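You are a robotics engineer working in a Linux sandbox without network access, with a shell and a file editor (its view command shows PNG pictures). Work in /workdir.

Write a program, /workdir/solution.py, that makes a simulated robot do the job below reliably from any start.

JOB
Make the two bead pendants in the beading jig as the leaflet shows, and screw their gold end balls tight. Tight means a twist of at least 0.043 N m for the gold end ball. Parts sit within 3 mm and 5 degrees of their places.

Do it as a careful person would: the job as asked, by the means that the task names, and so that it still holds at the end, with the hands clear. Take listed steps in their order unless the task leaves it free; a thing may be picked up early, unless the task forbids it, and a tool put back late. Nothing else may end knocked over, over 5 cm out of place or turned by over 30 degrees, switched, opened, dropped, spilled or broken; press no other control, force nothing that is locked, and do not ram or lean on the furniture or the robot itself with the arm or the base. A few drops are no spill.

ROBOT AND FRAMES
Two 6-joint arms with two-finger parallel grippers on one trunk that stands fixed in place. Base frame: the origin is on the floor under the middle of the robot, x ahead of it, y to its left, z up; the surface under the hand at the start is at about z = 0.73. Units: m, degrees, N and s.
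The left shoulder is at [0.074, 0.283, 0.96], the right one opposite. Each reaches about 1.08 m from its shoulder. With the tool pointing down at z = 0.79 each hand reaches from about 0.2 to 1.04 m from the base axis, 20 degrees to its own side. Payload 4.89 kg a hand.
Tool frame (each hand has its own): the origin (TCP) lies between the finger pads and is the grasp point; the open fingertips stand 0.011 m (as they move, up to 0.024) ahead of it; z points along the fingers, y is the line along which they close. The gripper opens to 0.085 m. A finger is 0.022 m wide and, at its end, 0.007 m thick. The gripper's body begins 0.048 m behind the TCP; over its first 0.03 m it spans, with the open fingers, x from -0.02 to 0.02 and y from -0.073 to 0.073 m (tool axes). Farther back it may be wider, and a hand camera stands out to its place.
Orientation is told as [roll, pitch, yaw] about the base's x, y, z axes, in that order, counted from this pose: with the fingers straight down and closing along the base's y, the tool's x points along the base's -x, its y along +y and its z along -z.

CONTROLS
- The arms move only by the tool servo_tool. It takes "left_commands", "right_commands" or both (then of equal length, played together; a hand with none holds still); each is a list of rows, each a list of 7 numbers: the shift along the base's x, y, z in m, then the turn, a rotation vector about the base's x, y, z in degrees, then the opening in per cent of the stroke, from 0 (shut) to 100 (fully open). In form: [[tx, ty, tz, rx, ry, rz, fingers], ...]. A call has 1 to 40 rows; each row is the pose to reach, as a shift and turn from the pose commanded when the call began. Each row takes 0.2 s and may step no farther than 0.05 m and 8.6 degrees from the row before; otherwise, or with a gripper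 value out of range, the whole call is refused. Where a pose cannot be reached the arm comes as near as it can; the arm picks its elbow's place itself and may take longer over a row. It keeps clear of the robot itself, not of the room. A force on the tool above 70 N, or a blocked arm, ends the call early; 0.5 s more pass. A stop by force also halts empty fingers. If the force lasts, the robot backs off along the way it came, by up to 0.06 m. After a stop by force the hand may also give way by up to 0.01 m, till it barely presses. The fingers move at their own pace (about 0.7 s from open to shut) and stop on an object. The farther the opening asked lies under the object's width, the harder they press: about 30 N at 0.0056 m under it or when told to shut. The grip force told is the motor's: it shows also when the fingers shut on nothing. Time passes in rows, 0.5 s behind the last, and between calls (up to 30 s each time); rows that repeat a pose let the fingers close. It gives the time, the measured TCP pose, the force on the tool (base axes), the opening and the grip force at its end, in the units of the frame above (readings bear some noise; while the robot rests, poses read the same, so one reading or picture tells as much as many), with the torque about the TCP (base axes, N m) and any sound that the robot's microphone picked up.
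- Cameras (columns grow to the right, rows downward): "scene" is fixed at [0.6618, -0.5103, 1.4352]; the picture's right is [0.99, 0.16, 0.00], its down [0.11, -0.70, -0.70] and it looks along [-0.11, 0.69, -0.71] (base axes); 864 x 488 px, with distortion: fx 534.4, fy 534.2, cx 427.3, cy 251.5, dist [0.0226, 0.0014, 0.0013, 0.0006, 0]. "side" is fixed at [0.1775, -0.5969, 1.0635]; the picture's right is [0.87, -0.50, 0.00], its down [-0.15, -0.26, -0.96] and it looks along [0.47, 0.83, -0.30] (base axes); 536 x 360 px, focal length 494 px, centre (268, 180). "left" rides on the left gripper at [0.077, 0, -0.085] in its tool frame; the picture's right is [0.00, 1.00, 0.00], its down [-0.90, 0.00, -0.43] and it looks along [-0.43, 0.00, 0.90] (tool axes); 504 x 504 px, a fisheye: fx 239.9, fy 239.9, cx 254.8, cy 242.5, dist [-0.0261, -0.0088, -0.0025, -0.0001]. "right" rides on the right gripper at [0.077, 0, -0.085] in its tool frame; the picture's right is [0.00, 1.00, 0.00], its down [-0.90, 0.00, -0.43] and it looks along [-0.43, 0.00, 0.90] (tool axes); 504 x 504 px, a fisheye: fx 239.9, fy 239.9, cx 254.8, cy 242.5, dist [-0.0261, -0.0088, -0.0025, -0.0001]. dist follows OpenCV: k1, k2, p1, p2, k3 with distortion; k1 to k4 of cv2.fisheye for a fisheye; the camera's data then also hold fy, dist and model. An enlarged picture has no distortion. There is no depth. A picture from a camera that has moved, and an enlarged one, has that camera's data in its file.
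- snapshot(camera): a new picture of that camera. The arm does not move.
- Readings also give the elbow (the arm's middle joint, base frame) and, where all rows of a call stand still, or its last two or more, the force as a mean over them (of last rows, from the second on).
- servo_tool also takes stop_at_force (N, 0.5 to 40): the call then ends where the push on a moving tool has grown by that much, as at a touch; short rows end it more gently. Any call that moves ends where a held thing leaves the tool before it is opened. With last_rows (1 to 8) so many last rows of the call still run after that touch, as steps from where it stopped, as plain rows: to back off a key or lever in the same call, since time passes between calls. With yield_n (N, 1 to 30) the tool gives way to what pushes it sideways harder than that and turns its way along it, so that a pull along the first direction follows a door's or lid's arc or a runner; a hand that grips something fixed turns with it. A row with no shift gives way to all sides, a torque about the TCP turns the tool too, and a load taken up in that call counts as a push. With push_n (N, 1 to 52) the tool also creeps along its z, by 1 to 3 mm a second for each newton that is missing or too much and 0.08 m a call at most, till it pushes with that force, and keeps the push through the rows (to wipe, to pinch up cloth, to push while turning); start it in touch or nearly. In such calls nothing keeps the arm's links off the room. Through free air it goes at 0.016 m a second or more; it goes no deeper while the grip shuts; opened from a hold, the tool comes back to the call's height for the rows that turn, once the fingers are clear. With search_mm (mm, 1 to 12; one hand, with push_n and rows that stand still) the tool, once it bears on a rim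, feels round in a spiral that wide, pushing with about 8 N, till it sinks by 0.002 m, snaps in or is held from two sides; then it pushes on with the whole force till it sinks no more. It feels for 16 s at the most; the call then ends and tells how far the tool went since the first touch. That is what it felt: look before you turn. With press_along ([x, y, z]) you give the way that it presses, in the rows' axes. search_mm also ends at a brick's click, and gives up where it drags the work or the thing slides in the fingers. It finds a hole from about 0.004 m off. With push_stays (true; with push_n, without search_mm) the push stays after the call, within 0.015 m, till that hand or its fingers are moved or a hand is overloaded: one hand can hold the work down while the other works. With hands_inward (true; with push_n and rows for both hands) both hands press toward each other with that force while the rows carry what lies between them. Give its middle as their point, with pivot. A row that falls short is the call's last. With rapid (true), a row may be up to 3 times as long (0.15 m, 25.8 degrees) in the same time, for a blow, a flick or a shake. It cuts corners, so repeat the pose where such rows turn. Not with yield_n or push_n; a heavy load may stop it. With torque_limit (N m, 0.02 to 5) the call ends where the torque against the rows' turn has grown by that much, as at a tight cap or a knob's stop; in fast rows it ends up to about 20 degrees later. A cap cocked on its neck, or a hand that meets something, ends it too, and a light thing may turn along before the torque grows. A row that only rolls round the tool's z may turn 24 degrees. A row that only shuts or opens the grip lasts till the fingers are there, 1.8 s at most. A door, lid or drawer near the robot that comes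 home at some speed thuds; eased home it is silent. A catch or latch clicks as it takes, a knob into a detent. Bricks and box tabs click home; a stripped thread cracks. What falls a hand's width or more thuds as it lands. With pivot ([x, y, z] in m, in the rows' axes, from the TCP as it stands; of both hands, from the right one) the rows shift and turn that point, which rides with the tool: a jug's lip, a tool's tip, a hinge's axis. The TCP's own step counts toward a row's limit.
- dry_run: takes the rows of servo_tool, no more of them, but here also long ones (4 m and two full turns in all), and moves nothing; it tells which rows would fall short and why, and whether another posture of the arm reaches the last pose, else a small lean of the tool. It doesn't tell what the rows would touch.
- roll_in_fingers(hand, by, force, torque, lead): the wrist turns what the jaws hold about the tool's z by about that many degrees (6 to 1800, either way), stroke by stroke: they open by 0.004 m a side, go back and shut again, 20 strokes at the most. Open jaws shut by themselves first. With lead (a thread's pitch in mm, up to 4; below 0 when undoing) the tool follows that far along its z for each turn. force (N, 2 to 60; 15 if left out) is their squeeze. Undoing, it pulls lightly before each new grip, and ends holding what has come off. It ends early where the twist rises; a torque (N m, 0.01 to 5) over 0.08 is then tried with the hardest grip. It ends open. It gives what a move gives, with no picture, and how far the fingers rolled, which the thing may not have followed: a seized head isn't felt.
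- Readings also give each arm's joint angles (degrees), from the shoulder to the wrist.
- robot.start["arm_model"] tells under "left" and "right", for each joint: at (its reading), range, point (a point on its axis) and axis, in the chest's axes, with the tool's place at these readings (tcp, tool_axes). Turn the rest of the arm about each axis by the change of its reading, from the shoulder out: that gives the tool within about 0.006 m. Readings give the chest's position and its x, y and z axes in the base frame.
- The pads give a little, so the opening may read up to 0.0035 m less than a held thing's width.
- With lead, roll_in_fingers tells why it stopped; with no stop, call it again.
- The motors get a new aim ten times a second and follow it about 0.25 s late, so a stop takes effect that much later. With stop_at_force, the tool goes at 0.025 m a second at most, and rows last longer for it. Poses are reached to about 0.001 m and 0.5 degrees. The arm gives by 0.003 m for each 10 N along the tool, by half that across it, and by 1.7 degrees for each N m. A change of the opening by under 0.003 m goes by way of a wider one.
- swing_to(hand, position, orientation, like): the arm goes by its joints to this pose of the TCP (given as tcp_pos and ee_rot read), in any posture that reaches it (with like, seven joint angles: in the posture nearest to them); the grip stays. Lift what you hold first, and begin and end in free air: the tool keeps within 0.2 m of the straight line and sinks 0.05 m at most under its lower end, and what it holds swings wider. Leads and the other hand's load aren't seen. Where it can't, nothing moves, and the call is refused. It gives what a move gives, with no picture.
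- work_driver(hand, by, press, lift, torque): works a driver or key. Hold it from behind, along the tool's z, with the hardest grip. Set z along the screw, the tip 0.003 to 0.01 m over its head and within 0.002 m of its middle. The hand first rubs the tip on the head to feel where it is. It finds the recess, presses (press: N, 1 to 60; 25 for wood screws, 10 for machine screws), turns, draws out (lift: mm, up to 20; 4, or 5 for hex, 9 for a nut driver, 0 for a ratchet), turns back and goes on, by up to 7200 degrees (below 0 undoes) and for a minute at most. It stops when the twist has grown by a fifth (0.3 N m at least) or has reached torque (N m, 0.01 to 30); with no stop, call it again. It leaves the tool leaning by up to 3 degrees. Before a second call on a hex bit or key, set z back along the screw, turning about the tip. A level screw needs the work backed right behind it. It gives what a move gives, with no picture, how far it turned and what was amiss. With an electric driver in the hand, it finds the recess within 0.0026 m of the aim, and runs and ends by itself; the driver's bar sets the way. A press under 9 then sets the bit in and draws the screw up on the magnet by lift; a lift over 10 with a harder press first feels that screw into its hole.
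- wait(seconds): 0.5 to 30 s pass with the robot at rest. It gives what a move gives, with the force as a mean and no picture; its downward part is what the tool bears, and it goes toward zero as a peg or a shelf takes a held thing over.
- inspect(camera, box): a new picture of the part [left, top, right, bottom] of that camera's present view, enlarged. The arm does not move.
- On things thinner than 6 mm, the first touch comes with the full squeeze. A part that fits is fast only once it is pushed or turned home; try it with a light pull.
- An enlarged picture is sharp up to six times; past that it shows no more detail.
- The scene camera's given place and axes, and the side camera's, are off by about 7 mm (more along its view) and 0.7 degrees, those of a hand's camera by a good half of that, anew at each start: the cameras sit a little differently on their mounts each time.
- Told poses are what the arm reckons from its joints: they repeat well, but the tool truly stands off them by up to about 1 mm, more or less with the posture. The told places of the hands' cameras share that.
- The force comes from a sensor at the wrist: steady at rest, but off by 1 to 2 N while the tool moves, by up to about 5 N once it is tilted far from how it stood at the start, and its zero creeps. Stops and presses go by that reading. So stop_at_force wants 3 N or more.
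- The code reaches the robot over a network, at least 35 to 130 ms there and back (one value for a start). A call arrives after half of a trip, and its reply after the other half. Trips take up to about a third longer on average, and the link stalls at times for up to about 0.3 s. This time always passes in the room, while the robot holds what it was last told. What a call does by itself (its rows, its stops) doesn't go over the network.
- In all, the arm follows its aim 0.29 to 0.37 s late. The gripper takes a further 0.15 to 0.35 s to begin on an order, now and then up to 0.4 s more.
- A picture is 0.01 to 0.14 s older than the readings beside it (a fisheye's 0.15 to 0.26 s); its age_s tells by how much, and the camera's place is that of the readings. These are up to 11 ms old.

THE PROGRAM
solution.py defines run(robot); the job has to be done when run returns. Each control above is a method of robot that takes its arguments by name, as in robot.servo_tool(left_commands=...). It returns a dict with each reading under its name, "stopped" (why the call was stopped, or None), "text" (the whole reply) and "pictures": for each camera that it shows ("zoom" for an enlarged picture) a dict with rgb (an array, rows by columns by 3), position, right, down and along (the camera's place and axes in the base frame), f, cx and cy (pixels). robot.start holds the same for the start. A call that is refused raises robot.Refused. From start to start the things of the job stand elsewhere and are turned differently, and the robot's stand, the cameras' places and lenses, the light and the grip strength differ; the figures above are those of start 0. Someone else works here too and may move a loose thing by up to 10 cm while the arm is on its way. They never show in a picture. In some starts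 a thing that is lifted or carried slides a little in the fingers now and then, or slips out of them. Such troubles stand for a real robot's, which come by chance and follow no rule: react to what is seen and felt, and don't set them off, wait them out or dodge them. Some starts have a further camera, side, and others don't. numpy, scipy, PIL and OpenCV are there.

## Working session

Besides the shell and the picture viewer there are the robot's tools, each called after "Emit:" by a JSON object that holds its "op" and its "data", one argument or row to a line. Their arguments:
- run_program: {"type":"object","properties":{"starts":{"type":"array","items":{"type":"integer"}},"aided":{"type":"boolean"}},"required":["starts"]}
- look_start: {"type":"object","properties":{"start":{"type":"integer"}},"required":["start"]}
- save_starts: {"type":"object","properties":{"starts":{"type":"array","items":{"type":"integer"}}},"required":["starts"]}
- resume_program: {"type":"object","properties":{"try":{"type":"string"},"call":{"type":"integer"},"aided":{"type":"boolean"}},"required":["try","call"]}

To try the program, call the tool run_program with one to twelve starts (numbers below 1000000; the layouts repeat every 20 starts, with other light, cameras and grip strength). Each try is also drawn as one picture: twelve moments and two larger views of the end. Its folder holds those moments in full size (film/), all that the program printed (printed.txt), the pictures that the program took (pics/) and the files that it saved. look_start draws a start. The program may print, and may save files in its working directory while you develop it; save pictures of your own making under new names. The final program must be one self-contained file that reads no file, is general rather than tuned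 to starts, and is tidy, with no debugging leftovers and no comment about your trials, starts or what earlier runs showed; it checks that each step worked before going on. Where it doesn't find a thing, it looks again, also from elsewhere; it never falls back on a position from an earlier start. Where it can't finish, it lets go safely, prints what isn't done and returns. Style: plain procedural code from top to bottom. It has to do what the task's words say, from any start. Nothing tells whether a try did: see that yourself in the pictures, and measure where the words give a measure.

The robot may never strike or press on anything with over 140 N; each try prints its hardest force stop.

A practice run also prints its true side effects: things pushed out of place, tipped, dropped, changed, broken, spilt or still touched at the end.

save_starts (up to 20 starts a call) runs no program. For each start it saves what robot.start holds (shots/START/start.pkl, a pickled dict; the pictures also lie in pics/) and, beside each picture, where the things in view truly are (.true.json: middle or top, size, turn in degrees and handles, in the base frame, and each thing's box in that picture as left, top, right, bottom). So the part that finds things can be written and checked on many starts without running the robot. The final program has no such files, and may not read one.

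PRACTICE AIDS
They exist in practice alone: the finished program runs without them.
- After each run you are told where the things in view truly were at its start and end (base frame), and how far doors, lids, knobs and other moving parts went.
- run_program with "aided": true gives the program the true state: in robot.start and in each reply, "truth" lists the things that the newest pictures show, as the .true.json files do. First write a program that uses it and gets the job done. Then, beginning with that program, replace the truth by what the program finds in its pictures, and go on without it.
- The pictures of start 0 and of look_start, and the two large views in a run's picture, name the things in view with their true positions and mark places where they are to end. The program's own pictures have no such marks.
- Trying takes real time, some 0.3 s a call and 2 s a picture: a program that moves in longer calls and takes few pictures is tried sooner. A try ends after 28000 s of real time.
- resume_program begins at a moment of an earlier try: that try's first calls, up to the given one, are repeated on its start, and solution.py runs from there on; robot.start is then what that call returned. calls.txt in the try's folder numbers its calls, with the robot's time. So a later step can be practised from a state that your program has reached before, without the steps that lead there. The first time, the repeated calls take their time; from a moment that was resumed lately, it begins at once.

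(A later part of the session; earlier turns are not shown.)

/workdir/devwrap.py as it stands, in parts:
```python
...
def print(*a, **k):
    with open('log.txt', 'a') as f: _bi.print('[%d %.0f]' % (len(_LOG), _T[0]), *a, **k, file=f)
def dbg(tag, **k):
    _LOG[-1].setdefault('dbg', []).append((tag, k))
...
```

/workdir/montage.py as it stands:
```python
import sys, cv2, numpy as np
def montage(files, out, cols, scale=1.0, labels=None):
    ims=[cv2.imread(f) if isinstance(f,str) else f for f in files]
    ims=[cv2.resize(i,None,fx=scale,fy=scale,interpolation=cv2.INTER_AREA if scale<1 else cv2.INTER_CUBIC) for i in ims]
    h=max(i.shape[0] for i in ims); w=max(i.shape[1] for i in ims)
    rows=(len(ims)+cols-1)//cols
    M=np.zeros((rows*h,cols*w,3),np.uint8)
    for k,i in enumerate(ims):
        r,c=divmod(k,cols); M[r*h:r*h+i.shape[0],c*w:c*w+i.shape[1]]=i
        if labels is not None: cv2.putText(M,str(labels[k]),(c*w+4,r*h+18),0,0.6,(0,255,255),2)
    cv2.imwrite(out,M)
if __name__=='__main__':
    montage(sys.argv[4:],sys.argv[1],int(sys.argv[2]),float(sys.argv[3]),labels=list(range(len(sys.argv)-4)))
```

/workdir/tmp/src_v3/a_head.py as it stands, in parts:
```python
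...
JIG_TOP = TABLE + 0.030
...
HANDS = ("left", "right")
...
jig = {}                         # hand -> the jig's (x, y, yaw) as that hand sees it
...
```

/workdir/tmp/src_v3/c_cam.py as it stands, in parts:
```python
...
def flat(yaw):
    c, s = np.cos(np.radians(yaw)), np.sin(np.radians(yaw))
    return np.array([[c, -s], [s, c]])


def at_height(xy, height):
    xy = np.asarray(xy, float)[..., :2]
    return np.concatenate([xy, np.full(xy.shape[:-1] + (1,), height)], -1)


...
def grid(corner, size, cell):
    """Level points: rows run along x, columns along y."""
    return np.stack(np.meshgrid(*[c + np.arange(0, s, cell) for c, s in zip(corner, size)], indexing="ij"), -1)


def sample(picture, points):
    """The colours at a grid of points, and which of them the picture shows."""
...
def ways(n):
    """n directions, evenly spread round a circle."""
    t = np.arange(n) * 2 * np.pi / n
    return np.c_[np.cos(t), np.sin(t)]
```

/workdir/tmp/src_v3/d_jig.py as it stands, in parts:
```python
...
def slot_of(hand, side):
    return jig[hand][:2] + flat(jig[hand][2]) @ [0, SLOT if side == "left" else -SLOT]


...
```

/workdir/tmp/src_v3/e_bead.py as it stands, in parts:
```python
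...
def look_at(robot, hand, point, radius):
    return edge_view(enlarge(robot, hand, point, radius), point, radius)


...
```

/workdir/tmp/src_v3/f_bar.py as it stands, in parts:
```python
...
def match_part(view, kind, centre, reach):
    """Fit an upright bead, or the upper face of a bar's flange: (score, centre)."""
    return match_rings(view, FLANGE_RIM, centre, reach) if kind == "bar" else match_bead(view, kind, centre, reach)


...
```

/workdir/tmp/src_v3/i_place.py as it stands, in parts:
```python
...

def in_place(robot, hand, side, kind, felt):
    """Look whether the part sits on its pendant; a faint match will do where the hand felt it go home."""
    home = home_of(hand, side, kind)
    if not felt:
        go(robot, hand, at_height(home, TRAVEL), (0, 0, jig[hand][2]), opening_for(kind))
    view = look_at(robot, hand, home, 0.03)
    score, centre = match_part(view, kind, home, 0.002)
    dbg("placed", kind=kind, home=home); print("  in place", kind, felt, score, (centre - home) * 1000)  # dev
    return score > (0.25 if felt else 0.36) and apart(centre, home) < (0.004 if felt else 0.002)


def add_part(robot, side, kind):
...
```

```bash
cd /workdir && cat > ev26.py <<'EOF'
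from lib import *
def stats(f):
    im=cv2.imread(f)[...,::-1].astype(np.float32)
    roi=im[90:260,120:390]
    g=roi.mean(2)
    med=np.median(roi.reshape(-1,3),axis=0)
    hp=g-cv2.GaussianBlur(g,(0,0),1.2)
    noise=1.48*np.median(np.abs(hp))
    grip=im[300:470,100:410].mean(2)
    gx=np.hypot(*np.gradient(cv2.GaussianBlur(grip,(0,0),0.5))); gy=np.hypot(*np.gradient(cv2.GaussianBlur(grip,(0,0),2)))
    sharp=np.percentile(gx,99.5)/np.percentile(gy,99.5)
    return med.mean(),med[0]/med[2],med[1]/np.sqrt(med[0]*med[2]),noise/med.mean()*100,sharp
R={}
for d in glob.glob('shots/1???')+glob.glob('runs/03[14]_*')+glob.glob('runs/026_*'):
    s=int(d.split('/')[1].split('start')[-1])
    R[s]=[stats(d+'/pics/000_%s.png'%h) for h in HANDS]
S=np.array(sorted(R)); A=np.array([R[s] for s in S])
for hi,h in enumerate(HANDS):
  for j,n in enumerate(['bright','warm','green','noise','sharp']):
    o=np.argsort(A[:,hi,j])
    print(h,n,'LOW',[(int(S[i]),round(float(A[i,hi,j]),2)) for i in o[:5]],'HIGH',[(int(S[i]),round(float(A[i,hi,j]),2)) for i in o[-6:]])
print(R[57])
EOF
python3 ev26.py
```

```text
left bright LOW [(1098, 91.0), (82, 92.67), (1081, 92.67), (1062, 93.33), (1054, 99.0)] HIGH [(1096, 158.33), (100, 162.67), (1033, 172.33), (1047, 174.33), (1030, 187.0), (57, 191.0)]
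left warm LOW [(69, 1.42), (101, 1.45), (1008, 1.48), (67, 1.49), (1040, 1.5)] HIGH [(1082, 2.06), (1028, 2.07), (1098, 2.07), (1078, 2.09), (1090, 2.16), (1059, 2.21)]
left green LOW [(1053, 1.0), (1057, 1.02), (1059, 1.03), (1051, 1.03), (1043, 1.03)] HIGH [(1091, 1.11), (1073, 1.11), (1038, 1.11), (114, 1.11), (1029, 1.12), (1033, 1.13)]
left noise LOW [(73, 0.77), (1021, 0.87), (1037, 0.9), (1036, 0.9), (1030, 0.91)] HIGH [(1088, 1.99), (69, 1.99), (89, 2.05), (1078, 2.1), (68, 2.11), (82, 2.27)]
left sharp LOW [(1052, 1.72), (1032, 1.75), (1083, 1.77), (1016, 1.78), (1018, 1.79)] HIGH [(1096, 2.67), (1030, 2.69), (1008, 2.69), (1042, 2.72), (1081, 2.74), (1038, 2.76)]
right bright LOW [(1003, 97.33), (1087, 118.0), (1093, 120.33), (85, 121.33), (1008, 121.67)] HIGH [(73, 187.33), (1060, 189.0), (89, 190.0), (1013, 201.67), (1068, 210.0), (1071, 212.67)]
right warm LOW [(66, 1.08), (1030, 1.09), (76, 1.12), (1008, 1.12), (1070, 1.15)] HIGH [(1014, 1.89), (114, 1.9), (1042, 1.93), (1055, 1.94), (79, 2.04), (1082, 2.1)]
right green LOW [(1088, 0.98), (1057, 0.99), (90, 0.99), (68, 1.01), (78, 1.01)] HIGH [(1075, 1.1), (65, 1.1), (1007, 1.1), (1060, 1.1), (114, 1.11), (1038, 1.11)]
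right noise LOW [(1047, 0.54), (1004, 0.62), (68, 0.66), (1098, 0.67), (70, 0.69)] HIGH [(1052, 1.67), (1011, 1.69), (1097, 1.69), (1069, 1.7), (1087, 1.72), (1078, 1.81)]
right sharp LOW [(94, 1.71), (1008, 1.73), (98, 1.75), (1028, 1.75), (1025, 1.75)] HIGH [(1015, 2.58), (82, 2.59), (1001, 2.61), (1013, 2.64), (1050, 2.66), (65, 2.77)]
[(np.float32(191.0), np.float32(1.6808511), np.float32(1.0667211), np.float32(1.2940891), np.float32(2.5018337)), (np.float32(141.0), np.float32(1.5495496), np.float32(1.0132167), np.float32(1.1560578), np.float32(1.8474545))]
```

```bash
cd /workdir && python3 - <<'EOF'
s=open('src/i_place.py').read()
s=s.replace('''def in_place(robot, hand, side, kind, felt):
''','''def slot_covered(view, hand, side):
    """Whether the dark slot looks about as bright as the jig's top around it."""
    def shade(offsets):
        return np.median(sample(view, at_height(slot_of(hand, side) + offsets @ flat(jig[hand][2]).T, JIG_TOP))[0])

    return shade(grid((-0.001, -0.005), (0.002, 0.01), 0.0005)) > 0.75 * shade(0.012 * ways(24)[None])


def in_place(robot, hand, side, kind, felt):
''')
s=s.replace('''    view = look_at(robot, hand, home, 0.03)
    score, centre = match_part(view, kind, home, 0.002)
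    dbg("placed", kind=kind, home=home); print("  in place", kind, felt, score, (centre - home) * 1000)  # dev
''','''    view = look_at(robot, hand, home, 0.03)
    dbg("placed", kind=kind, home=home); print("  in place", kind, felt, *(lambda s, c: (s, (c - home) * 1000))(*match_part(view, kind, home, 0.002)), kind == "bar" and slot_covered(view, hand, side))  # dev
    if kind == "bar" and felt and slot_covered(view, hand, side):    # in glare the flange blends into the jig's top
        return True
    score, centre = match_part(view, kind, home, 0.002)
''')
open('src/i_place.py','w').write(s)
EOF
./build.sh
```

```text
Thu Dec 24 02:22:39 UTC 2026
```

Emit:
{"op": "run_program", "data": {
  "starts": [57,1030,1047,1033,1098,1081,1059,1078,1052,1071,1082,1003],
  "aided": true
}}

```text
start 57: the program ran to its end; ended at 720 s after 434 calls; force stops 0; side effects: none; picture: runs/040_start57/film.png
truly, at the start (base frame, m): pendant bar middle [0.732, 0.299, 0.783], turned -95.0 degrees; silver spacer bead middle [0.587, -0.057, 0.735], turned -34.0 degrees; teal barrel bead middle [0.596, 0.301, 0.737], turned -154.0 degrees; cream round bead middle [0.581, 0.059, 0.739], turned -142.0 degrees; teal barrel bead middle [0.492, 0.258, 0.737], turned 158.0 degrees; silver spacer bead middle [0.488, -0.008, 0.735], turned -43.0 degrees; pendant bar middle [0.728, 0.251, 0.783], turned -95.0 degrees; black drum bead middle [0.7, 0.019, 0.736], turned -7.0 degrees; orange round bead middle [0.599, 0.356, 0.738], turned 128.0 degrees; red melon bead middle [0.672, 0.376, 0.739], turned 173.0 degrees; blue barrel bead middle [0.644, 0.062, 0.739], turned -148.0 degrees; gold end ball middle [0.552, 0.329, 0.737], turned -54.0 degrees;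 gold end ball middle [0.713, 0.092, 0.737], turned 31.0 degrees; copper sheet middle [0.568, -0.183, 0.747], turned -90.0 degrees; guide plate middle [0.668, -0.183, 0.751], turned -90.0 degrees; plate rest middle [0.618, -0.183, 0.738], turned -90.0 degrees
truly, at the end (base frame, m): pendant bar middle [0.638, 0.233, 0.79], turned -94.0 degrees; silver spacer bead middle [0.638, 0.232, 0.824], turned -38.0 degrees; teal barrel bead middle [0.638, 0.232, 0.812], turned -117.0 degrees; cream round bead middle [0.638, 0.232, 0.796], turned -146.0 degrees; teal barrel bead middle [0.638, 0.232, 0.78], turned 154.0 degrees; silver spacer bead middle [0.638, 0.232, 0.768], turned -46.0 degrees; pendant bar middle [0.638, 0.161, 0.79], turned -94.0 degrees; black drum bead middle [0.638, 0.16, 0.769], turned -11.0 degrees; orange round bead middle [0.638, 0.16, 0.784], turned 124.0 degrees; red melon bead middle [0.638, 0.16, 0.801], turned 170.0 degrees; blue barrel bead middle [0.638, 0.16, 0.82], turned -153.0 degrees; gold end ball middle [0.638, 0.161, 0.837], turned -56.0 degrees; gold end ball middle [0.638, 0.233, 0.837], turned 27.0 degrees; brass thumb nut middle [0.543, -0.362, 0.738], turned -90.0 degrees; purple barrel bead middle [0.543, 0.269, 0.737], turned -90.0 degrees; sixteen millimetre punch middle [0.604, -0.559, 0.765], turned -90.0 degrees

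start 1030: the program ran to its end; ended at 688 s after 434 calls; force stops 0; side effects: none; picture: runs/040_start1030/film.png
truly, at the start (base frame, m): pendant bar middle [0.715, 0.286, 0.783], turned -86.0 degrees; silver spacer bead middle [0.704, 0.132, 0.735], turned 110.0 degrees; teal barrel bead middle [0.528, 0.21, 0.737], turned -73.0 degrees; cream round bead middle [0.545, -0.015, 0.739], turned 114.0 degrees; teal barrel bead middle [0.59, 0.26, 0.737], turned -173.0 degrees; silver spacer bead middle [0.676, -0.021, 0.735], turned 7.0 degrees; pendant bar middle [0.719, 0.238, 0.783], turned -86.0 degrees; black drum bead middle [0.629, 0.205, 0.736], turned -146.0 degrees; orange round bead middle [0.47, 0.192, 0.738], turned -95.0 degrees; red melon bead middle [0.47, 0.273, 0.739], turned -73.0 degrees; blue barrel bead middle [0.538, 0.071, 0.739], turned -148.0 degrees; gold end ball middle [0.63, 0.274, 0.737], turned -2.0 degrees; gold end ball middle [0.478, 0.018, 0.737], turned 124.0 degrees; green round bead middle [0.613, -0.099, 0.738], turned -90.0 degrees; guide plate middle [0.668, -0.283, 0.751], turned -90.0 degrees; plate rest middle [0.618, -0.283, 0.738], turned -90.0 degrees
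truly, at the end (base frame, m): pendant bar middle [0.638, 0.06, 0.79], turned -94.0 degrees; silver spacer bead middle [0.638, 0.132, 0.824], turned 107.0 degrees; teal barrel bead middle [0.638, 0.132, 0.812], turned -47.0 degrees; cream round bead middle [0.638, 0.132, 0.796], turned 109.0 degrees; teal barrel bead middle [0.638, 0.133, 0.78], turned -150.0 degrees; silver spacer bead middle [0.638, 0.132, 0.768], turned 20.0 degrees; pendant bar middle [0.638, 0.133, 0.79], turned -94.0 degrees; black drum bead middle [0.638, 0.06, 0.769], turned 141.0 degrees; orange round bead middle [0.638, 0.06, 0.784], turned -99.0 degrees; red melon bead middle [0.638, 0.06, 0.801], turned -70.0 degrees; blue barrel bead middle [0.638, 0.06, 0.82], turned -152.0 degrees; gold end ball middle [0.638, 0.133, 0.837], turned -6.0 degrees; gold end ball middle [0.638, 0.06, 0.837], turned 119.0 degrees; brass thumb nut middle [0.543, -0.463, 0.738], turned -90.0 degrees; copper sheet middle [0.568, -0.283, 0.747], turned -90.0 degrees; purple barrel bead middle [0.543, 0.168, 0.737], turned -90.0 degrees

start 1047: the program ran to its end; ended at 696 s after 445 calls; force stops 0; side effects: none; picture: runs/040_start1047/film.png
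truly, at the start (base frame, m): pendant bar middle [0.609, 0.322, 0.783], turned -53.0 degrees; silver spacer bead middle [0.53, 0.037, 0.735], turned 94.0 degrees; teal barrel bead middle [0.558, 0.216, 0.737], turned 93.0 degrees; cream round bead middle [0.581, -0.038, 0.739], turned -165.0 degrees; teal barrel bead middle [0.524, 0.12, 0.737], turned 84.0 degrees; silver spacer bead middle [0.427, 0.021, 0.735], turned -119.0 degrees; pendant bar middle [0.638, 0.283, 0.783], turned -53.0 degrees; black drum bead middle [0.451, -0.11, 0.736], turned -62.0 degrees; orange round bead middle [0.627, 0.216, 0.738], turned -156.0 degrees; red melon bead middle [0.715, 0.026, 0.739], turned -160.0 degrees; blue barrel bead middle [0.742, -0.175, 0.739], turned 21.0 degrees; gold end ball middle [0.577, 0.037, 0.737], turned -77.0 degrees; gold end ball middle [0.568, 0.107, 0.737], turned -14.0 degrees; guide plate middle [0.668, -0.283, 0.751], turned -90.0 degrees; green round bead middle [0.613, -0.099, 0.738], turned -90.0 degrees; copper sheet middle [0.568, -0.283, 0.747], turned -90.0 degrees
truly, at the end (base frame, m): pendant bar middle [0.638, 0.132, 0.79], turned -94.0 degrees; silver spacer bead middle [0.637, 0.132, 0.824], turned 91.0 degrees; teal barrel bead middle [0.637, 0.132, 0.812], turned 89.0 degrees; cream round bead middle [0.638, 0.132, 0.796], turned -168.0 degrees; teal barrel bead middle [0.638, 0.132, 0.78], turned 80.0 degrees; silver spacer bead middle [0.638, 0.132, 0.768], turned -106.0 degrees; pendant bar middle [0.638, 0.06, 0.79], turned -93.0 degrees; black drum bead middle [0.638, 0.06, 0.769], turned -66.0 degrees; orange round bead middle [0.637, 0.06, 0.784], turned 149.0 degrees; red melon bead middle [0.638, 0.06, 0.801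], turned -172.0 degrees; blue barrel bead middle [0.638, 0.06, 0.82], turned 19.0 degrees; gold end ball middle [0.638, 0.132, 0.837], turned -62.0 degrees; gold end ball middle [0.638, 0.06, 0.837], turned -7.0 degrees; brass thumb nut middle [0.543, -0.463, 0.738], turned -90.0 degrees; findings block middle [0.624, 0.302, 0.741], turned -53.0 degrees; copper sheet middle [0.568, -0.283, 0.747], turned -90.0 degrees

start 1033: the program ran to its end; ended at 670 s after 443 calls; force stops 0; side effects: none; picture: runs/040_start1033/film.png
truly, at the start (base frame, m): pendant bar middle [0.628, 0.287, 0.783], turned -65.0 degrees; silver spacer bead middle [0.461, 0.051, 0.735], turned -32.0 degrees; teal barrel bead middle [0.513, 0.116, 0.737], turned 4.0 degrees; cream round bead middle [0.416, -0.129, 0.739], turned 179.0 degrees; teal barrel bead middle [0.533, 0.365, 0.737], turned -113.0 degrees; silver spacer bead middle [0.58, -0.038, 0.735], turned 107.0 degrees; pendant bar middle [0.649, 0.244, 0.783], turned -65.0 degrees; black drum bead middle [0.566, 0.053, 0.736], turned -73.0 degrees; orange round bead middle [0.483, 0.17, 0.738], turned 117.0 degrees; red melon bead middle [0.374, 0.199, 0.739], turned 63.0 degrees; blue barrel bead middle [0.507, 0.053, 0.739], turned 80.0 degrees; gold end ball middle [0.554, 0.283, 0.737], turned -15.0 degrees; gold end ball middle [0.479, 0.091, 0.737], turned 143.0 degrees; green round bead middle [0.613, -0.099, 0.738], turned -90.0 degrees; pendant leaflet middle [0.849, 0.068, 0.863], turned -94.0 degrees; guide plate middle [0.668, -0.283, 0.751], turned -90.0 degrees
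truly, at the end (base frame, m): pendant bar middle [0.638, 0.06, 0.79], turned -94.0 degrees; silver spacer bead middle [0.638, 0.132, 0.768], turned -30.0 degrees; teal barrel bead middle [0.637, 0.133, 0.812], turned 0.0 degrees; cream round bead middle [0.638, 0.133, 0.796], turned 175.0 degrees; teal barrel bead middle [0.638, 0.133, 0.78], turned -118.0 degrees; silver spacer bead middle [0.638, 0.133, 0.824], turned 106.0 degrees; pendant bar middle [0.638, 0.133, 0.79], turned -94.0 degrees; black drum bead middle [0.638, 0.061, 0.769], turned -30.0 degrees; orange round bead middle [0.637, 0.06, 0.784], turned 111.0 degrees; red melon bead middle [0.638, 0.06, 0.801], turned 60.0 degrees; blue barrel bead middle [0.637, 0.061, 0.82], turned 74.0 degrees; gold end ball middle [0.638, 0.133, 0.837], turned -15.0 degrees; gold end ball middle [0.638, 0.06, 0.837], turned 144.0 degrees; brass thumb nut middle [0.543, -0.463, 0.738], turned -90.0 degrees; copper sheet middle [0.568, -0.283, 0.747], turned -90.0 degrees; findings block middle [0.639, 0.266, 0.741], turned -65.0 degrees

start 1098: the program ran to its end; ended at 759 s after 466 calls; force stops 0; side effects: none; picture: runs/040_start1098/film.png
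truly, at the start (base frame, m): pendant bar middle [0.782, 0.316, 0.783], turned -95.0 degrees; silver spacer bead middle [0.59, 0.024, 0.735], turned -68.0 degrees; teal barrel bead middle [0.516, 0.189, 0.737], turned 116.0 degrees; cream round bead middle [0.66, -0.08, 0.739], turned -144.0 degrees; teal barrel bead middle [0.671, 0.31, 0.737], turned 157.0 degrees; silver spacer bead middle [0.786, 0.089, 0.735], turned 35.0 degrees; pendant bar middle [0.778, 0.268, 0.783], turned -95.0 degrees; black drum bead middle [0.601, -0.155, 0.736], turned 103.0 degrees; orange round bead middle [0.713, 0.367, 0.738], turned 64.0 degrees; red melon bead middle [0.583, 0.374, 0.739], turned 155.0 degrees; blue barrel bead middle [0.815, -0.1, 0.739], turned -5.0 degrees; gold end ball middle [0.721, 0.438, 0.737], turned -2.0 degrees; gold end ball middle [0.643, 0.021, 0.737], turned 154.0 degrees; green round bead middle [0.713, -0.099, 0.738], turned -90.0 degrees; copper sheet middle [0.668, -0.283, 0.747], turned -90.0 degrees; plate rest middle [0.718, -0.283, 0.738], turned -90.0 degrees
truly, at the end (base frame, m): pendant bar middle [0.738, 0.132, 0.79], turned -94.0 degrees; silver spacer bead middle [0.738, 0.132, 0.768], turned -71.0 degrees; teal barrel bead middle [0.738, 0.132, 0.78], turned 111.0 degrees; cream round bead middle [0.738, 0.132, 0.796], turned -148.0 degrees; teal barrel bead middle [0.738, 0.133, 0.812], turned 154.0 degrees; silver spacer bead middle [0.738, 0.132, 0.824], turned 31.0 degrees; pendant bar middle [0.738, 0.06, 0.79], turned -94.0 degrees; black drum bead middle [0.738, 0.06, 0.769], turned 100.0 degrees; orange round bead middle [0.738, 0.06, 0.784], turned 65.0 degrees; red melon bead middle [0.738, 0.06, 0.801], turned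 152.0 degrees; blue barrel bead middle [0.738, 0.06, 0.82], turned -31.0 degrees; gold end ball middle [0.738, 0.132, 0.837], turned -5.0 degrees; gold end ball middle [0.738, 0.06, 0.837], turned -178.0 degrees; brass thumb nut middle [0.643, -0.463, 0.738], turned -90.0 degrees; copper sheet middle [0.668, -0.283, 0.747], turned -90.0 degrees; purple barrel bead middle [0.643, 0.168, 0.737], turned -90.0 degrees

start 1081: the program ran to its end; ended at 661 s after 424 calls; force stops 0; side effects: none; picture: runs/040_start1081/film.png
truly, at the start (base frame, m): pendant bar middle [0.684, 0.339, 0.783], turned -103.0 degrees; silver spacer bead middle [0.555, 0.05, 0.735], turned 33.0 degrees; teal barrel bead middle [0.631, 0.219, 0.737], turned 61.0 degrees; cream round bead middle [0.538, -0.03, 0.739], turned -143.0 degrees; teal barrel bead middle [0.403, 0.234, 0.737], turned -13.0 degrees; silver spacer bead middle [0.506, 0.059, 0.735], turned -74.0 degrees; pendant bar middle [0.673, 0.292, 0.783], turned -103.0 degrees; black drum bead middle [0.567, -0.179, 0.736], turned -130.0 degrees; orange round bead middle [0.513, 0.016, 0.738], turned 10.0 degrees; red melon bead middle [0.479, -0.038, 0.739], turned -165.0 degrees; blue barrel bead middle [0.639, -0.158, 0.739], turned -127.0 degrees; gold end ball middle [0.614, -0.037, 0.737], turned -92.0 degrees; gold end ball middle [0.592, 0.153, 0.737], turned -88.0 degrees; bead pattern card middle [0.838, 0.482, 0.856], turned -99.0 degrees; findings block middle [0.678, 0.315, 0.741], turned -103.0 degrees; green round bead middle [0.613, -0.099, 0.738], turned -90.0 degrees
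truly, at the end (base frame, m): pendant bar middle [0.638, 0.133, 0.79], turned -94.0 degrees; silver spacer bead middle [0.638, 0.133, 0.824], turned 30.0 degrees; teal barrel bead middle [0.638, 0.132, 0.812], turned 88.0 degrees; cream round bead middle [0.638, 0.132, 0.796], turned -146.0 degrees; teal barrel bead middle [0.639, 0.133, 0.78], turned -17.0 degrees; silver spacer bead middle [0.638, 0.133, 0.768], turned -27.0 degrees; pendant bar middle [0.638, 0.06, 0.79], turned -94.0 degrees; black drum bead middle [0.638, 0.061, 0.769], turned -133.0 degrees; orange round bead middle [0.638, 0.06, 0.784], turned 17.0 degrees; red melon bead middle [0.638, 0.061, 0.801], turned -168.0 degrees; blue barrel bead middle [0.638, 0.061, 0.82], turned -131.0 degrees; gold end ball middle [0.638, 0.06, 0.837], turned -95.0 degrees; gold end ball middle [0.638, 0.133, 0.837], turned -91.0 degrees; brass thumb nut middle [0.543, -0.463, 0.738], turned -90.0 degrees; copper sheet middle [0.568, -0.283, 0.747], turned -90.0 degrees; purple barrel bead middle [0.543, 0.168, 0.737], turned -90.0 degrees

start 1059: the program ran to its end; ended at 766 s after 468 calls; force stops 0; side effects: none; picture: runs/040_start1059/film.png
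truly, at the start (base frame, m): pendant bar middle [0.739, 0.272, 0.783], turned -92.0 degrees; silver spacer bead middle [0.538, -0.131, 0.735], turned -69.0 degrees; teal barrel bead middle [0.805, 0.289, 0.737], turned 43.0 degrees; cream round bead middle [0.813, 0.194, 0.739], turned 171.0 degrees; teal barrel bead middle [0.566, 0.182, 0.737], turned -129.0 degrees; silver spacer bead middle [0.51, -0.094, 0.735], turned 54.0 degrees; pendant bar middle [0.738, 0.224, 0.783], turned -92.0 degrees; black drum bead middle [0.837, -0.038, 0.736], turned 157.0 degrees; orange round bead middle [0.623, 0.09, 0.738], turned 162.0 degrees; red melon bead middle [0.621, 0.33, 0.739], turned 110.0 degrees; blue barrel bead middle [0.817, -0.143, 0.739], turned -121.0 degrees; gold end ball middle [0.673, 0.248, 0.737], turned 76.0 degrees; gold end ball middle [0.585, 0.068, 0.737], turned -18.0 degrees; green round bead middle [0.713, -0.099, 0.738], turned -90.0 degrees; copper sheet middle [0.668, -0.283, 0.747], turned -90.0 degrees; plate rest middle [0.718, -0.283, 0.738], turned -90.0 degrees
truly, at the end (base frame, m): pendant bar middle [0.738, 0.133, 0.79], turned -94.0 degrees; silver spacer bead middle [0.738, 0.132, 0.824], turned -69.0 degrees; teal barrel bead middle [0.738, 0.133, 0.812], turned 42.0 degrees; cream round bead middle [0.738, 0.132, 0.796], turned 169.0 degrees; teal barrel bead middle [0.738, 0.133, 0.78], turned -129.0 degrees; silver spacer bead middle [0.738, 0.132, 0.768], turned 64.0 degrees; pendant bar middle [0.738, 0.061, 0.79], turned -94.0 degrees; black drum bead middle [0.738, 0.061, 0.769], turned 156.0 degrees; orange round bead middle [0.738, 0.06, 0.784], turned 158.0 degrees; red melon bead middle [0.737, 0.06, 0.801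], turned 111.0 degrees; blue barrel bead middle [0.738, 0.06, 0.82], turned -121.0 degrees; gold end ball middle [0.738, 0.133, 0.837], turned 74.0 degrees; gold end ball middle [0.738, 0.061, 0.837], turned -20.0 degrees; brass thumb nut middle [0.643, -0.463, 0.738], turned -90.0 degrees; copper sheet middle [0.668, -0.283, 0.747], turned -90.0 degrees; purple barrel bead middle [0.643, 0.168, 0.737], turned -90.0 degrees

start 1078: the program ran to its end; ended at 723 s after 443 calls; force stops 0; side effects: none; picture: runs/040_start1078/film.png
truly, at the start (base frame, m): pendant bar middle [0.782, 0.316, 0.783], turned -95.0 degrees; silver spacer bead middle [0.59, 0.024, 0.735], turned -68.0 degrees; teal barrel bead middle [0.516, 0.189, 0.737], turned 116.0 degrees; cream round bead middle [0.66, -0.08, 0.739], turned -144.0 degrees; teal barrel bead middle [0.671, 0.31, 0.737], turned 157.0 degrees; silver spacer bead middle [0.786, 0.089, 0.735], turned 35.0 degrees; pendant bar middle [0.778, 0.268, 0.783], turned -95.0 degrees; black drum bead middle [0.601, -0.155, 0.736], turned 103.0 degrees; orange round bead middle [0.713, 0.367, 0.738], turned 64.0 degrees; red melon bead middle [0.583, 0.374, 0.739], turned 155.0 degrees; blue barrel bead middle [0.815, -0.1, 0.739], turned -5.0 degrees; gold end ball middle [0.721, 0.438, 0.737], turned -2.0 degrees; gold end ball middle [0.643, 0.021, 0.737], turned 154.0 degrees; copper sheet middle [0.668, -0.283, 0.747], turned -90.0 degrees; green round bead middle [0.713, -0.099, 0.738], turned -90.0 degrees; purple barrel bead middle [0.643, 0.168, 0.737], turned -90.0 degrees
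truly, at the end (base frame, m): pendant bar middle [0.738, 0.133, 0.79], turned -94.0 degrees; silver spacer bead middle [0.738, 0.133, 0.824], turned -71.0 degrees; teal barrel bead middle [0.738, 0.133, 0.78], turned 111.0 degrees; cream round bead middle [0.739, 0.133, 0.796], turned -148.0 degrees; teal barrel bead middle [0.738, 0.132, 0.812], turned 154.0 degrees; silver spacer bead middle [0.738, 0.133, 0.768], turned 31.0 degrees; pendant bar middle [0.738, 0.061, 0.79], turned -94.0 degrees; black drum bead middle [0.738, 0.061, 0.769], turned 100.0 degrees; orange round bead middle [0.738, 0.061, 0.784], turned 62.0 degrees; red melon bead middle [0.738, 0.061, 0.801], turned 152.0 degrees; blue barrel bead middle [0.738, 0.061, 0.82], turned -9.0 degrees; gold end ball middle [0.738, 0.133, 0.837], turned -3.0 degrees; gold end ball middle [0.738, 0.061, 0.837], turned 160.0 degrees; brass thumb nut middle [0.643, -0.463, 0.738], turned -90.0 degrees; copper sheet middle [0.668, -0.283, 0.747], turned -90.0 degrees; purple barrel bead middle [0.643, 0.168, 0.737], turned -90.0 degrees

start 1052: the program ran to its end; ended at 711 s after 440 calls; force stops 0; side effects: none; picture: runs/040_start1052/film.png
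truly, at the start (base frame, m): pendant bar middle [0.589, 0.284, 0.783], turned -117.0 degrees; silver spacer bead middle [0.739, 0.095, 0.735], turned 127.0 degrees; teal barrel bead middle [0.52, 0.09, 0.737], turned 173.0 degrees; cream round bead middle [0.692, -0.085, 0.739], turned 60.0 degrees; teal barrel bead middle [0.473, 0.303, 0.737], turned 138.0 degrees; silver spacer bead middle [0.546, 0.052, 0.735], turned -51.0 degrees; pendant bar middle [0.567, 0.241, 0.783], turned -117.0 degrees; black drum bead middle [0.557, -0.176, 0.736], turned -92.0 degrees; orange round bead middle [0.493, 0.262, 0.738], turned 27.0 degrees; red melon bead middle [0.708, 0.144, 0.739], turned -77.0 degrees; blue barrel bead middle [0.527, -0.069, 0.739], turned 106.0 degrees; gold end ball middle [0.444, 0.072, 0.737], turned -38.0 degrees; gold end ball middle [0.481, 0.063, 0.737], turned -61.0 degrees; findings block middle [0.578, 0.262, 0.741], turned -117.0 degrees; bead pattern card middle [0.744, 0.461, 0.856], turned -96.0 degrees; purple barrel bead middle [0.543, 0.169, 0.737], turned -90.0 degrees
truly, at the end (base frame, m): pendant bar middle [0.638, 0.061, 0.79], turned -94.0 degrees; silver spacer bead middle [0.638, 0.133, 0.768], turned 123.0 degrees; teal barrel bead middle [0.638, 0.133, 0.78], turned 180.0 degrees; cream round bead middle [0.638, 0.133, 0.796], turned 56.0 degrees; teal barrel bead middle [0.637, 0.133, 0.812], turned 134.0 degrees; silver spacer bead middle [0.637, 0.133, 0.824], turned -56.0 degrees; pendant bar middle [0.638, 0.133, 0.79], turned -94.0 degrees; black drum bead middle [0.638, 0.061, 0.769], turned -96.0 degrees; orange round bead middle [0.638, 0.061, 0.784], turned 43.0 degrees; red melon bead middle [0.638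, 0.061, 0.801], turned -51.0 degrees; blue barrel bead middle [0.638, 0.061, 0.82], turned 106.0 degrees; gold end ball middle [0.638, 0.133, 0.837], turned -34.0 degrees; gold end ball middle [0.638, 0.061, 0.837], turned -66.0 degrees; brass thumb nut middle [0.543, -0.462, 0.738], turned -90.0 degrees; findings block middle [0.578, 0.262, 0.741], turned -117.0 degrees; copper sheet middle [0.568, -0.283, 0.747], turned -90.0 degrees

start 1071: the program ran to its end; ended at 660 s after 429 calls; force stops 0; side effects: none; picture: runs/040_start1071/film.png
truly, at the start (base frame, m): pendant bar middle [0.65, 0.269, 0.783], turned -91.0 degrees; silver spacer bead middle [0.483, 0.037, 0.735], turned 53.0 degrees; teal barrel bead middle [0.477, 0.184, 0.737], turned 159.0 degrees; cream round bead middle [0.524, 0.014, 0.739], turned 128.0 degrees; teal barrel bead middle [0.622, 0.332, 0.737], turned 44.0 degrees; silver spacer bead middle [0.738, 0.077, 0.735], turned 17.0 degrees; pendant bar middle [0.649, 0.221, 0.783], turned -91.0 degrees; black drum bead middle [0.593, -0.142, 0.736], turned 126.0 degrees; orange round bead middle [0.525, 0.082, 0.738], turned -9.0 degrees; red melon bead middle [0.713, 0.284, 0.739], turned -57.0 degrees; blue barrel bead middle [0.643, -0.153, 0.739], turned -15.0 degrees; gold end ball middle [0.474, 0.1, 0.737], turned -159.0 degrees; gold end ball middle [0.701, -0.026, 0.737], turned -52.0 degrees; green round bead middle [0.613, -0.099, 0.738], turned -90.0 degrees; copper sheet middle [0.568, -0.283, 0.747], turned -90.0 degrees; findings block middle [0.65, 0.245, 0.741], turned -91.0 degrees
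truly, at the end (base frame, m): pendant bar middle [0.638, 0.061, 0.79], turned -94.0 degrees; silver spacer bead middle [0.638, 0.133, 0.768], turned 50.0 degrees; teal barrel bead middle [0.638, 0.133, 0.78], turned 155.0 degrees; cream round bead middle [0.638, 0.133, 0.796], turned 125.0 degrees; teal barrel bead middle [0.638, 0.133, 0.812], turned 30.0 degrees; silver spacer bead middle [0.638, 0.133, 0.824], turned -18.0 degrees; pendant bar middle [0.638, 0.133, 0.79], turned -93.0 degrees; black drum bead middle [0.638, 0.061, 0.769], turned 106.0 degrees; orange round bead middle [0.638, 0.061, 0.784], turned -13.0 degrees; red melon bead middle [0.638, 0.061, 0.801], turned -60.0 degrees; blue barrel bead middle [0.638, 0.061, 0.82], turned -20.0 degrees; gold end ball middle [0.638, 0.133, 0.837], turned -162.0 degrees; gold end ball middle [0.638, 0.061, 0.837], turned -56.0 degrees; brass thumb nut middle [0.543, -0.463, 0.738], turned -90.0 degrees; copper sheet middle [0.568, -0.283, 0.747], turned -90.0 degrees; purple barrel bead middle [0.543, 0.168, 0.737], turned -90.0 degrees

start 1082: the program ran to its end; ended at 690 s after 423 calls; force stops 0; side effects: none; picture: runs/040_start1082/film.png
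truly, at the start (base frame, m): pendant bar middle [0.776, 0.302, 0.783], turned -82.0 degrees; silver spacer bead middle [0.489, -0.085, 0.735], turned -52.0 degrees; teal barrel bead middle [0.72, 0.38, 0.737], turned 96.0 degrees; cream round bead middle [0.636, -0.044, 0.739], turned 50.0 degrees; teal barrel bead middle [0.633, 0.347, 0.737], turned 31.0 degrees; silver spacer bead middle [0.576, 0.014, 0.735], turned -19.0 degrees; pendant bar middle [0.783, 0.255, 0.783], turned -82.0 degrees; black drum bead middle [0.651, 0.247, 0.736], turned 138.0 degrees; orange round bead middle [0.821, 0.139, 0.738], turned -120.0 degrees; red melon bead middle [0.704, 0.267, 0.739], turned -91.0 degrees; blue barrel bead middle [0.752, -0.021, 0.739], turned -138.0 degrees; gold end ball middle [0.806, 0.058, 0.737], turned -77.0 degrees; gold end ball middle [0.632, 0.107, 0.737], turned -93.0 degrees; purple barrel bead middle [0.643, 0.168, 0.737], turned -90.0 degrees; green round bead middle [0.713, -0.099, 0.738], turned -90.0 degrees; findings block middle [0.78, 0.278, 0.741], turned -82.0 degrees
truly, at the end (base frame, m): pendant bar middle [0.738, 0.133, 0.79], turned -94.0 degrees; silver spacer bead middle [0.738, 0.133, 0.824], turned -56.0 degrees; teal barrel bead middle [0.738, 0.132, 0.78], turned 93.0 degrees; cream round bead middle [0.738, 0.133, 0.796], turned 47.0 degrees; teal barrel bead middle [0.738, 0.133, 0.812], turned 26.0 degrees; silver spacer bead middle [0.738, 0.133, 0.768], turned -28.0 degrees; pendant bar middle [0.738, 0.061, 0.79], turned -94.0 degrees; black drum bead middle [0.738, 0.06, 0.769], turned 134.0 degrees; orange round bead middle [0.738, 0.061, 0.784], turned -94.0 degrees; red melon bead middle [0.738, 0.061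, 0.801], turned -95.0 degrees; blue barrel bead middle [0.738, 0.061, 0.82], turned -92.0 degrees; gold end ball middle [0.738, 0.133, 0.837], turned -112.0 degrees; gold end ball middle [0.738, 0.061, 0.837], turned -97.0 degrees; brass thumb nut middle [0.643, -0.463, 0.738], turned -90.0 degrees; copper sheet middle [0.668, -0.283, 0.747], turned -90.0 degrees; purple barrel bead middle [0.643, 0.168, 0.737], turned -90.0 degrees

start 1003: the program ran to its end; ended at 711 s after 447 calls; force stops 0; side effects: none; picture: runs/040_start1003/film.png
truly, at the start (base frame, m): pendant bar middle [0.558, 0.267, 0.783], turned -55.0 degrees; silver spacer bead middle [0.572, 0.093, 0.735], turned -90.0 degrees; teal barrel bead middle [0.737, 0.329, 0.737], turned -88.0 degrees; cream round bead middle [0.726, 0.188, 0.739], turned 136.0 degrees; teal barrel bead middle [0.58, 0.015, 0.737], turned -141.0 degrees; silver spacer bead middle [0.531, -0.046, 0.735], turned -142.0 degrees; pendant bar middle [0.585, 0.228, 0.783], turned -55.0 degrees; black drum bead middle [0.547, -0.105, 0.736], turned -28.0 degrees; orange round bead middle [0.481, 0.239, 0.738], turned -25.0 degrees; red melon bead middle [0.719, 0.113, 0.739], turned -22.0 degrees; blue barrel bead middle [0.439, -0.067, 0.739], turned 159.0 degrees; gold end ball middle [0.511, 0.045, 0.737], turned 112.0 degrees; gold end ball middle [0.691, -0.011, 0.737], turned -127.0 degrees; green round bead middle [0.613, -0.099, 0.738], turned -90.0 degrees; copper sheet middle [0.568, -0.283, 0.747], turned -90.0 degrees; guide plate middle [0.668, -0.283, 0.751], turned -90.0 degrees
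truly, at the end (base frame, m): pendant bar middle [0.638, 0.061, 0.79], turned -94.0 degrees; silver spacer bead middle [0.638, 0.132, 0.824], turned -98.0 degrees; teal barrel bead middle [0.637, 0.133, 0.78], turned -87.0 degrees; cream round bead middle [0.638, 0.133, 0.796], turned 133.0 degrees; teal barrel bead middle [0.637, 0.133, 0.812], turned -145.0 degrees; silver spacer bead middle [0.637, 0.133, 0.768], turned -146.0 degrees; pendant bar middle [0.638, 0.133, 0.79], turned -94.0 degrees; black drum bead middle [0.638, 0.06, 0.769], turned -29.0 degrees; orange round bead middle [0.638, 0.06, 0.784], turned -25.0 degrees; red melon bead middle [0.638, 0.06, 0.801], turned 19.0 degrees; blue barrel bead middle [0.638, 0.061, 0.82], turned 155.0 degrees; gold end ball middle [0.638, 0.061, 0.837], turned 108.0 degrees; gold end ball middle [0.638, 0.133, 0.837], turned -119.0 degrees; brass thumb nut middle [0.543, -0.463, 0.738], turned -90.0 degrees; findings block middle [0.571, 0.247, 0.741], turned -55.0 degrees; copper sheet middle [0.568, -0.283, 0.747], turned -90.0 degrees
```

```bash
cd /workdir && grep -n "# dev" src/h_pick.py src/g_look.py src/e_bead.py src/f_bar.py src/d_jig.py | cut -c1-220; for r in runs/040_*; do echo -n "$(basename $r): "; grep "in place" $r/log.txt | awk '{printf "%s %.2f ", substr($5,1,3), $7}'; echo; done; cat odd.sh; ./odd.sh '040_*' | cut -c1-200 | head -60
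```

```text
src/h_pick.py:71:        print("  yaw", aim[hand][1][2], "room", clearance(obstacles(hand, part), place, aim[hand][1], 0, aim[hand][2]))  # dev
src/h_pick.py:76:            print("LOW LOOK FAILED", blocked, seen)  # dev
src/h_pick.py:78:        print("  low look", (seen["centre"] - part["centre"]) * 1000, seen["score"])  # dev
src/h_pick.py:83:        print("BLOCKED", tcp(hand))  # dev
src/h_pick.py:88:        print("EMPTY", gap(hand))  # dev
src/h_pick.py:107:    dbg("held", kind=kind, seat=seat); print("  in hand", kind, round(score, 2), (in_tool(hand, centre) - seat) * 1000, "seat", seat * 1000, "gap", gap(hand), true_in_hand(robot, hand))  # dev
src/h_pick.py:119:        dbg("study", kind=kind, xy=xy)  # dev
src/h_pick.py:121:    print("  study", part["kind"], part["centre"], part["tilt"], part["yaw"], round(part["score"], 2), [bool(looks_right(view, part)) for view in views], true_in_hand(robot, hand, part["centre"]))  # de
src/h_pick.py:155:    print("  tip", (tcp(hand) - place) * 1000, reading[hand + "_ee_rot"], gap(hand))  # dev
src/h_pick.py:193:    print("RESET", kind, centre, part["tilt"], part["yaw"], round(part["score"], 2), np.array(grasp[1:]), np.array(release[1:]), seat, free, "room %.3f %.3f" % (clearance(things, centre, grasp, seat, op
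src/h_pick.py:206:    print("LAY", start, yaw, heading, clearance(things, start, grasp, TIPS, opening))  # dev
src/h_pick.py:221:    print("RAISE", start, yaw, release, clearance(things, end, release, TIP_CORNER, opening))  # dev
src/g_look.py:26:    dbg("bead", xy=xy, parts=parts); [print("  seen", part["kind"], part["centre"], round(part["score"], 2), part["tilt"], part["yaw"]) for part in parts.values()]  # dev
src/g_look.py:33:    dbg("survey")  # dev
src/g_look.py:64:            print("  second view", part["kind"], centre, round(_, 2), round(apart(again, centre) * 1000, 1), true_in_hand(robot, hand, centre))  # dev
src/g_look.py:124:            print("NOT THERE", kind, xy, part)  # dev
src/f_bar.py:57:    dbg("bar", xy=xy); print("name_bar", xy, score, centre, wood, pose)  # dev
src/f_bar.py:84:        dbg("lyingsurvey", place=place)  # dev
src/f_bar.py:98:    print("  lying", best, [(t["centre"], t["tilt"]) for t in robot.truth if t["name"] == "pendant bar"], best[1] and best[1][0] + flat(best[1][1]) @ [0.027, 0])  # dev
src/d_jig.py:85:            print("NO JIG", hand, score, pose)  # dev
src/d_jig.py:93:        print("calibrate", hand, score, pose, np.degrees(correction[:3]), correction[3:] * 1000, misfit)  # dev
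040_start1003: bar 0.58 bar 0.55 sil 0.42 bla 0.56 tea 0.46 ora 0.61 cre 0.49 red 0.62 tea 0.53 blu 0.60 sil 0.57 gol 0.93 gol 0.91 
040_start1030: bar 0.47 bar 0.42 sil 0.40 bla 0.51 tea 0.50 ora 0.53 cre 0.44 red 0.60 tea 0.56 blu 0.58 sil 0.54 gol 0.92 gol 0.92 
040_start1033: bar 0.49 bar 0.47 sil 0.43 bla 0.47 tea 0.48 ora 0.49 cre 0.56 red 0.52 tea 0.51 blu 0.64 sil 0.61 gol 0.94 gol 0.95 
040_start1047: bar 0.60 bar 0.49 sil 0.48 bla 0.51 tea 0.64 ora 0.56 cre 0.49 red 0.61 tea 0.52 blu 0.55 sil 0.57 gol 0.91 gol 0.94 
040_start1052: bar 0.55 bar 0.53 sil 0.44 bla 0.52 tea 0.47 ora 0.53 cre 0.45 red 0.53 tea 0.60 blu 0.58 sil 0.67 gol 0.92 gol 0.90 
040_start1059: bar 0.48 bar 0.46 sil 0.43 bla 0.48 tea 0.49 ora 0.63 cre 0.58 red 0.63 tea 0.57 blu 0.62 sil 0.55 gol 0.87 gol 0.91 
040_start1071: bar 0.57 bar 0.50 sil 0.40 bla 0.46 tea 0.56 ora 0.59 cre 0.53 red 0.52 tea 0.48 blu 0.53 sil 0.59 gol 0.94 gol 0.89 
040_start1078: bar 0.62 bar 0.59 sil 0.47 bla 0.46 tea 0.51 ora 0.58 cre 0.58 red 0.60 tea 0.59 blu 0.56 sil 0.54 gol 0.90 gol 0.88 
040_start1081: bar 0.48 bar 0.46 sil 0.47 bla 0.47 tea 0.52 ora 0.62 cre 0.60 red 0.58 tea 0.55 blu 0.68 sil 0.58 gol 0.92 gol 0.87 
040_start1082: bar 0.54 bar 0.44 sil 0.44 bla 0.53 tea 0.53 ora 0.61 cre 0.45 red 0.63 tea 0.54 blu 0.62 sil 0.58 gol 0.91 gol 0.89 
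040_start1098: bar 0.55 bar 0.50 sil 0.45 bla 0.51 tea 0.50 ora 0.61 cre 0.44 red 0.52 tea 0.53 blu 0.55 sil 0.60 gol 0.92 gol 0.94 
040_start57: bar 0.27 bar 0.26 sil 0.38 bla 0.56 tea 0.53 ora 0.61 cre 0.54 red 0.68 tea 0.56 blu 0.63 sil 0.61 gol 0.89 gol 0.91 
#!/bin/bash
# unusual events of the given runs
cd /workdir; python3 sl.py 'RESET|Stopped|Both|NOT THERE|BLOCKED|EMPTY|LOW LOOK|Traceback|Error|in place.*False|SLID|LOST|MISSED|NO TOUCH|BALL GONE|NO JIG|heard|study' $(cd runs; ls -d $1) | grep -v 'heard: \(tick\|click\)' | cut -c1-${2:-150}
== 040_start1003
[103 136] LOW LOOK FAILED False None
[126 168] in place silver True 0.420 [-0.426 0.199 0. ] False
[146 197] in place black True 0.559 [-0.000 -0.4 0. ] False
[168 227] in place teal True 0.455 [0.003 0.4 0. ] False
[188 255] in place orange True 0.611 [ 0.865 -0.400 0. ] False
[208 282] in place cream True 0.490 [0.000 0.4 0. ] False
[228 310] in place red True 0.624 [-0.223 -0.598 0. ] False
[248 336] in place teal True 0.533 [ 0.219 -0.401 0. ] False
[268 363] in place blue True 0.603 [-0.447 0.202 0. ] False
[288 389] in place silver True 0.570 [ 0.225 -0.201 0. ] False
[372 552] in place gold True 0.930 [-0.374 0.589 0. ] False
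[446 707] in place gold True 0.911 [-0.081 0.498 0. ] False
[446 707] Both pendants are made and their end balls are tight.
== 040_start1030
[112 146] in place silver True 0.403 [ 0.000 -0.2 0. ] False
[132 175] in place black True 0.506 [-0.000 -0.2 0. ] False
[152 202] in place teal True 0.502 [-0.215 0.199 0. ] False
[172 229] in place orange True 0.531 [0.434 0.402 0. ] False
[185 246] SLID cream [0.001 0.000 0.017]
[196 266] study cream [ 0.544 -0.015 0.739 ] 0 0 0.88 [True, True, True] TRUE cream [0.545, -0.016, 0.739] tilt 0 yaw 113.0
[214 292] in place cream True 0.436 [0.437 0.003 0. ] False
[234 318] in place red True 0.595 [0.220 0.601 0. ] False
[254 343] in place teal True 0.563 [ 0.222 -0.398 0. ] False
[275 368] in place blue True 0.583 [1.126 0.006 0. ] False
[295 392] in place silver True 0.544 [0.679 0.009 0. ] False
[369 542] in place gold True 0.922 [0.309 0.253 0. ] False
[433 684] in place gold True 0.917 [ 0.302 -0.053 0. ] False
[433 684] Both pendants are made and their end balls are tight.
== 040_start1033
[82 95] in place bar True 0.491 [0.434 0.388 0. ] False
[106 127] LOW LOOK FAILED False None
[131 157] in place silver True 0.431 [-0.425 0.012 0. ] False
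[151 183] in place black True 0.471 [0.649 0.381 0. ] False
[171 211] in place teal True 0.483 [-0.626 0.617 0. ] False
[191 237] in place orange True 0.488 [ 0.430 -0.012 0. ] False
[211 264] in place cream True 0.564 [-0.206 0.405 0. ] False
[231 291] in place red True 0.523 [0.878 0.175 0. ] False
[252 316] in place teal True 0.513 [-0.441 0.012 0. ] False
[272 340] in place blue True 0.639 [0.452 0.186 0. ] False
[292 364] in place silver True 0.609 [0.236 0.392 0. ] False
[362 509] in place gold True 0.936 [-0.144 1.086 0. ] False
[442 665] in place gold True 0.954 [0.587 0.589 0. ] False
[442 665] Both pendants are made and their end balls are tight.
== 040_start1047
[123 151] in place silver True 0.478 [-0.643 -0.204 0. ] False
[143 180] in place black True 0.505 [-0.213 -0.201 0. ] False
[163 207] in place teal True 0.639 [ 0.219 -0.398 0. ] False
[183 235] in place orange True 0.558 [-0.435 -0.003 0. ] False
[203 262] in place cream True 0.488 [0.436 0.603 0. ] False
[228 288] in place red True 0.605 [0.216 0.402 0. ] False
[248 314] in place teal True 0.523 [ 0.229 -0.398 0. ] False
[269 345] in place blue True 0.549 [0.000 0.2 0. ] False
[290 375] in place silver True 0.565 [-0.684 -0.001 0. ] False
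[366 534] in place gold True 0.907 [-0.287 0.674 0. ] False
[444 691] in place gold True 0.936 [-0.254 0.394 0. ] False
[444 691] Both pendants are made and their end balls are tight.
== 040_start1052
[122 154] in place silver True 0.439 [0.214 0.201 0. ] False
[145 185] in place black True 0.516 [0.213 0.202 0. ] False
```

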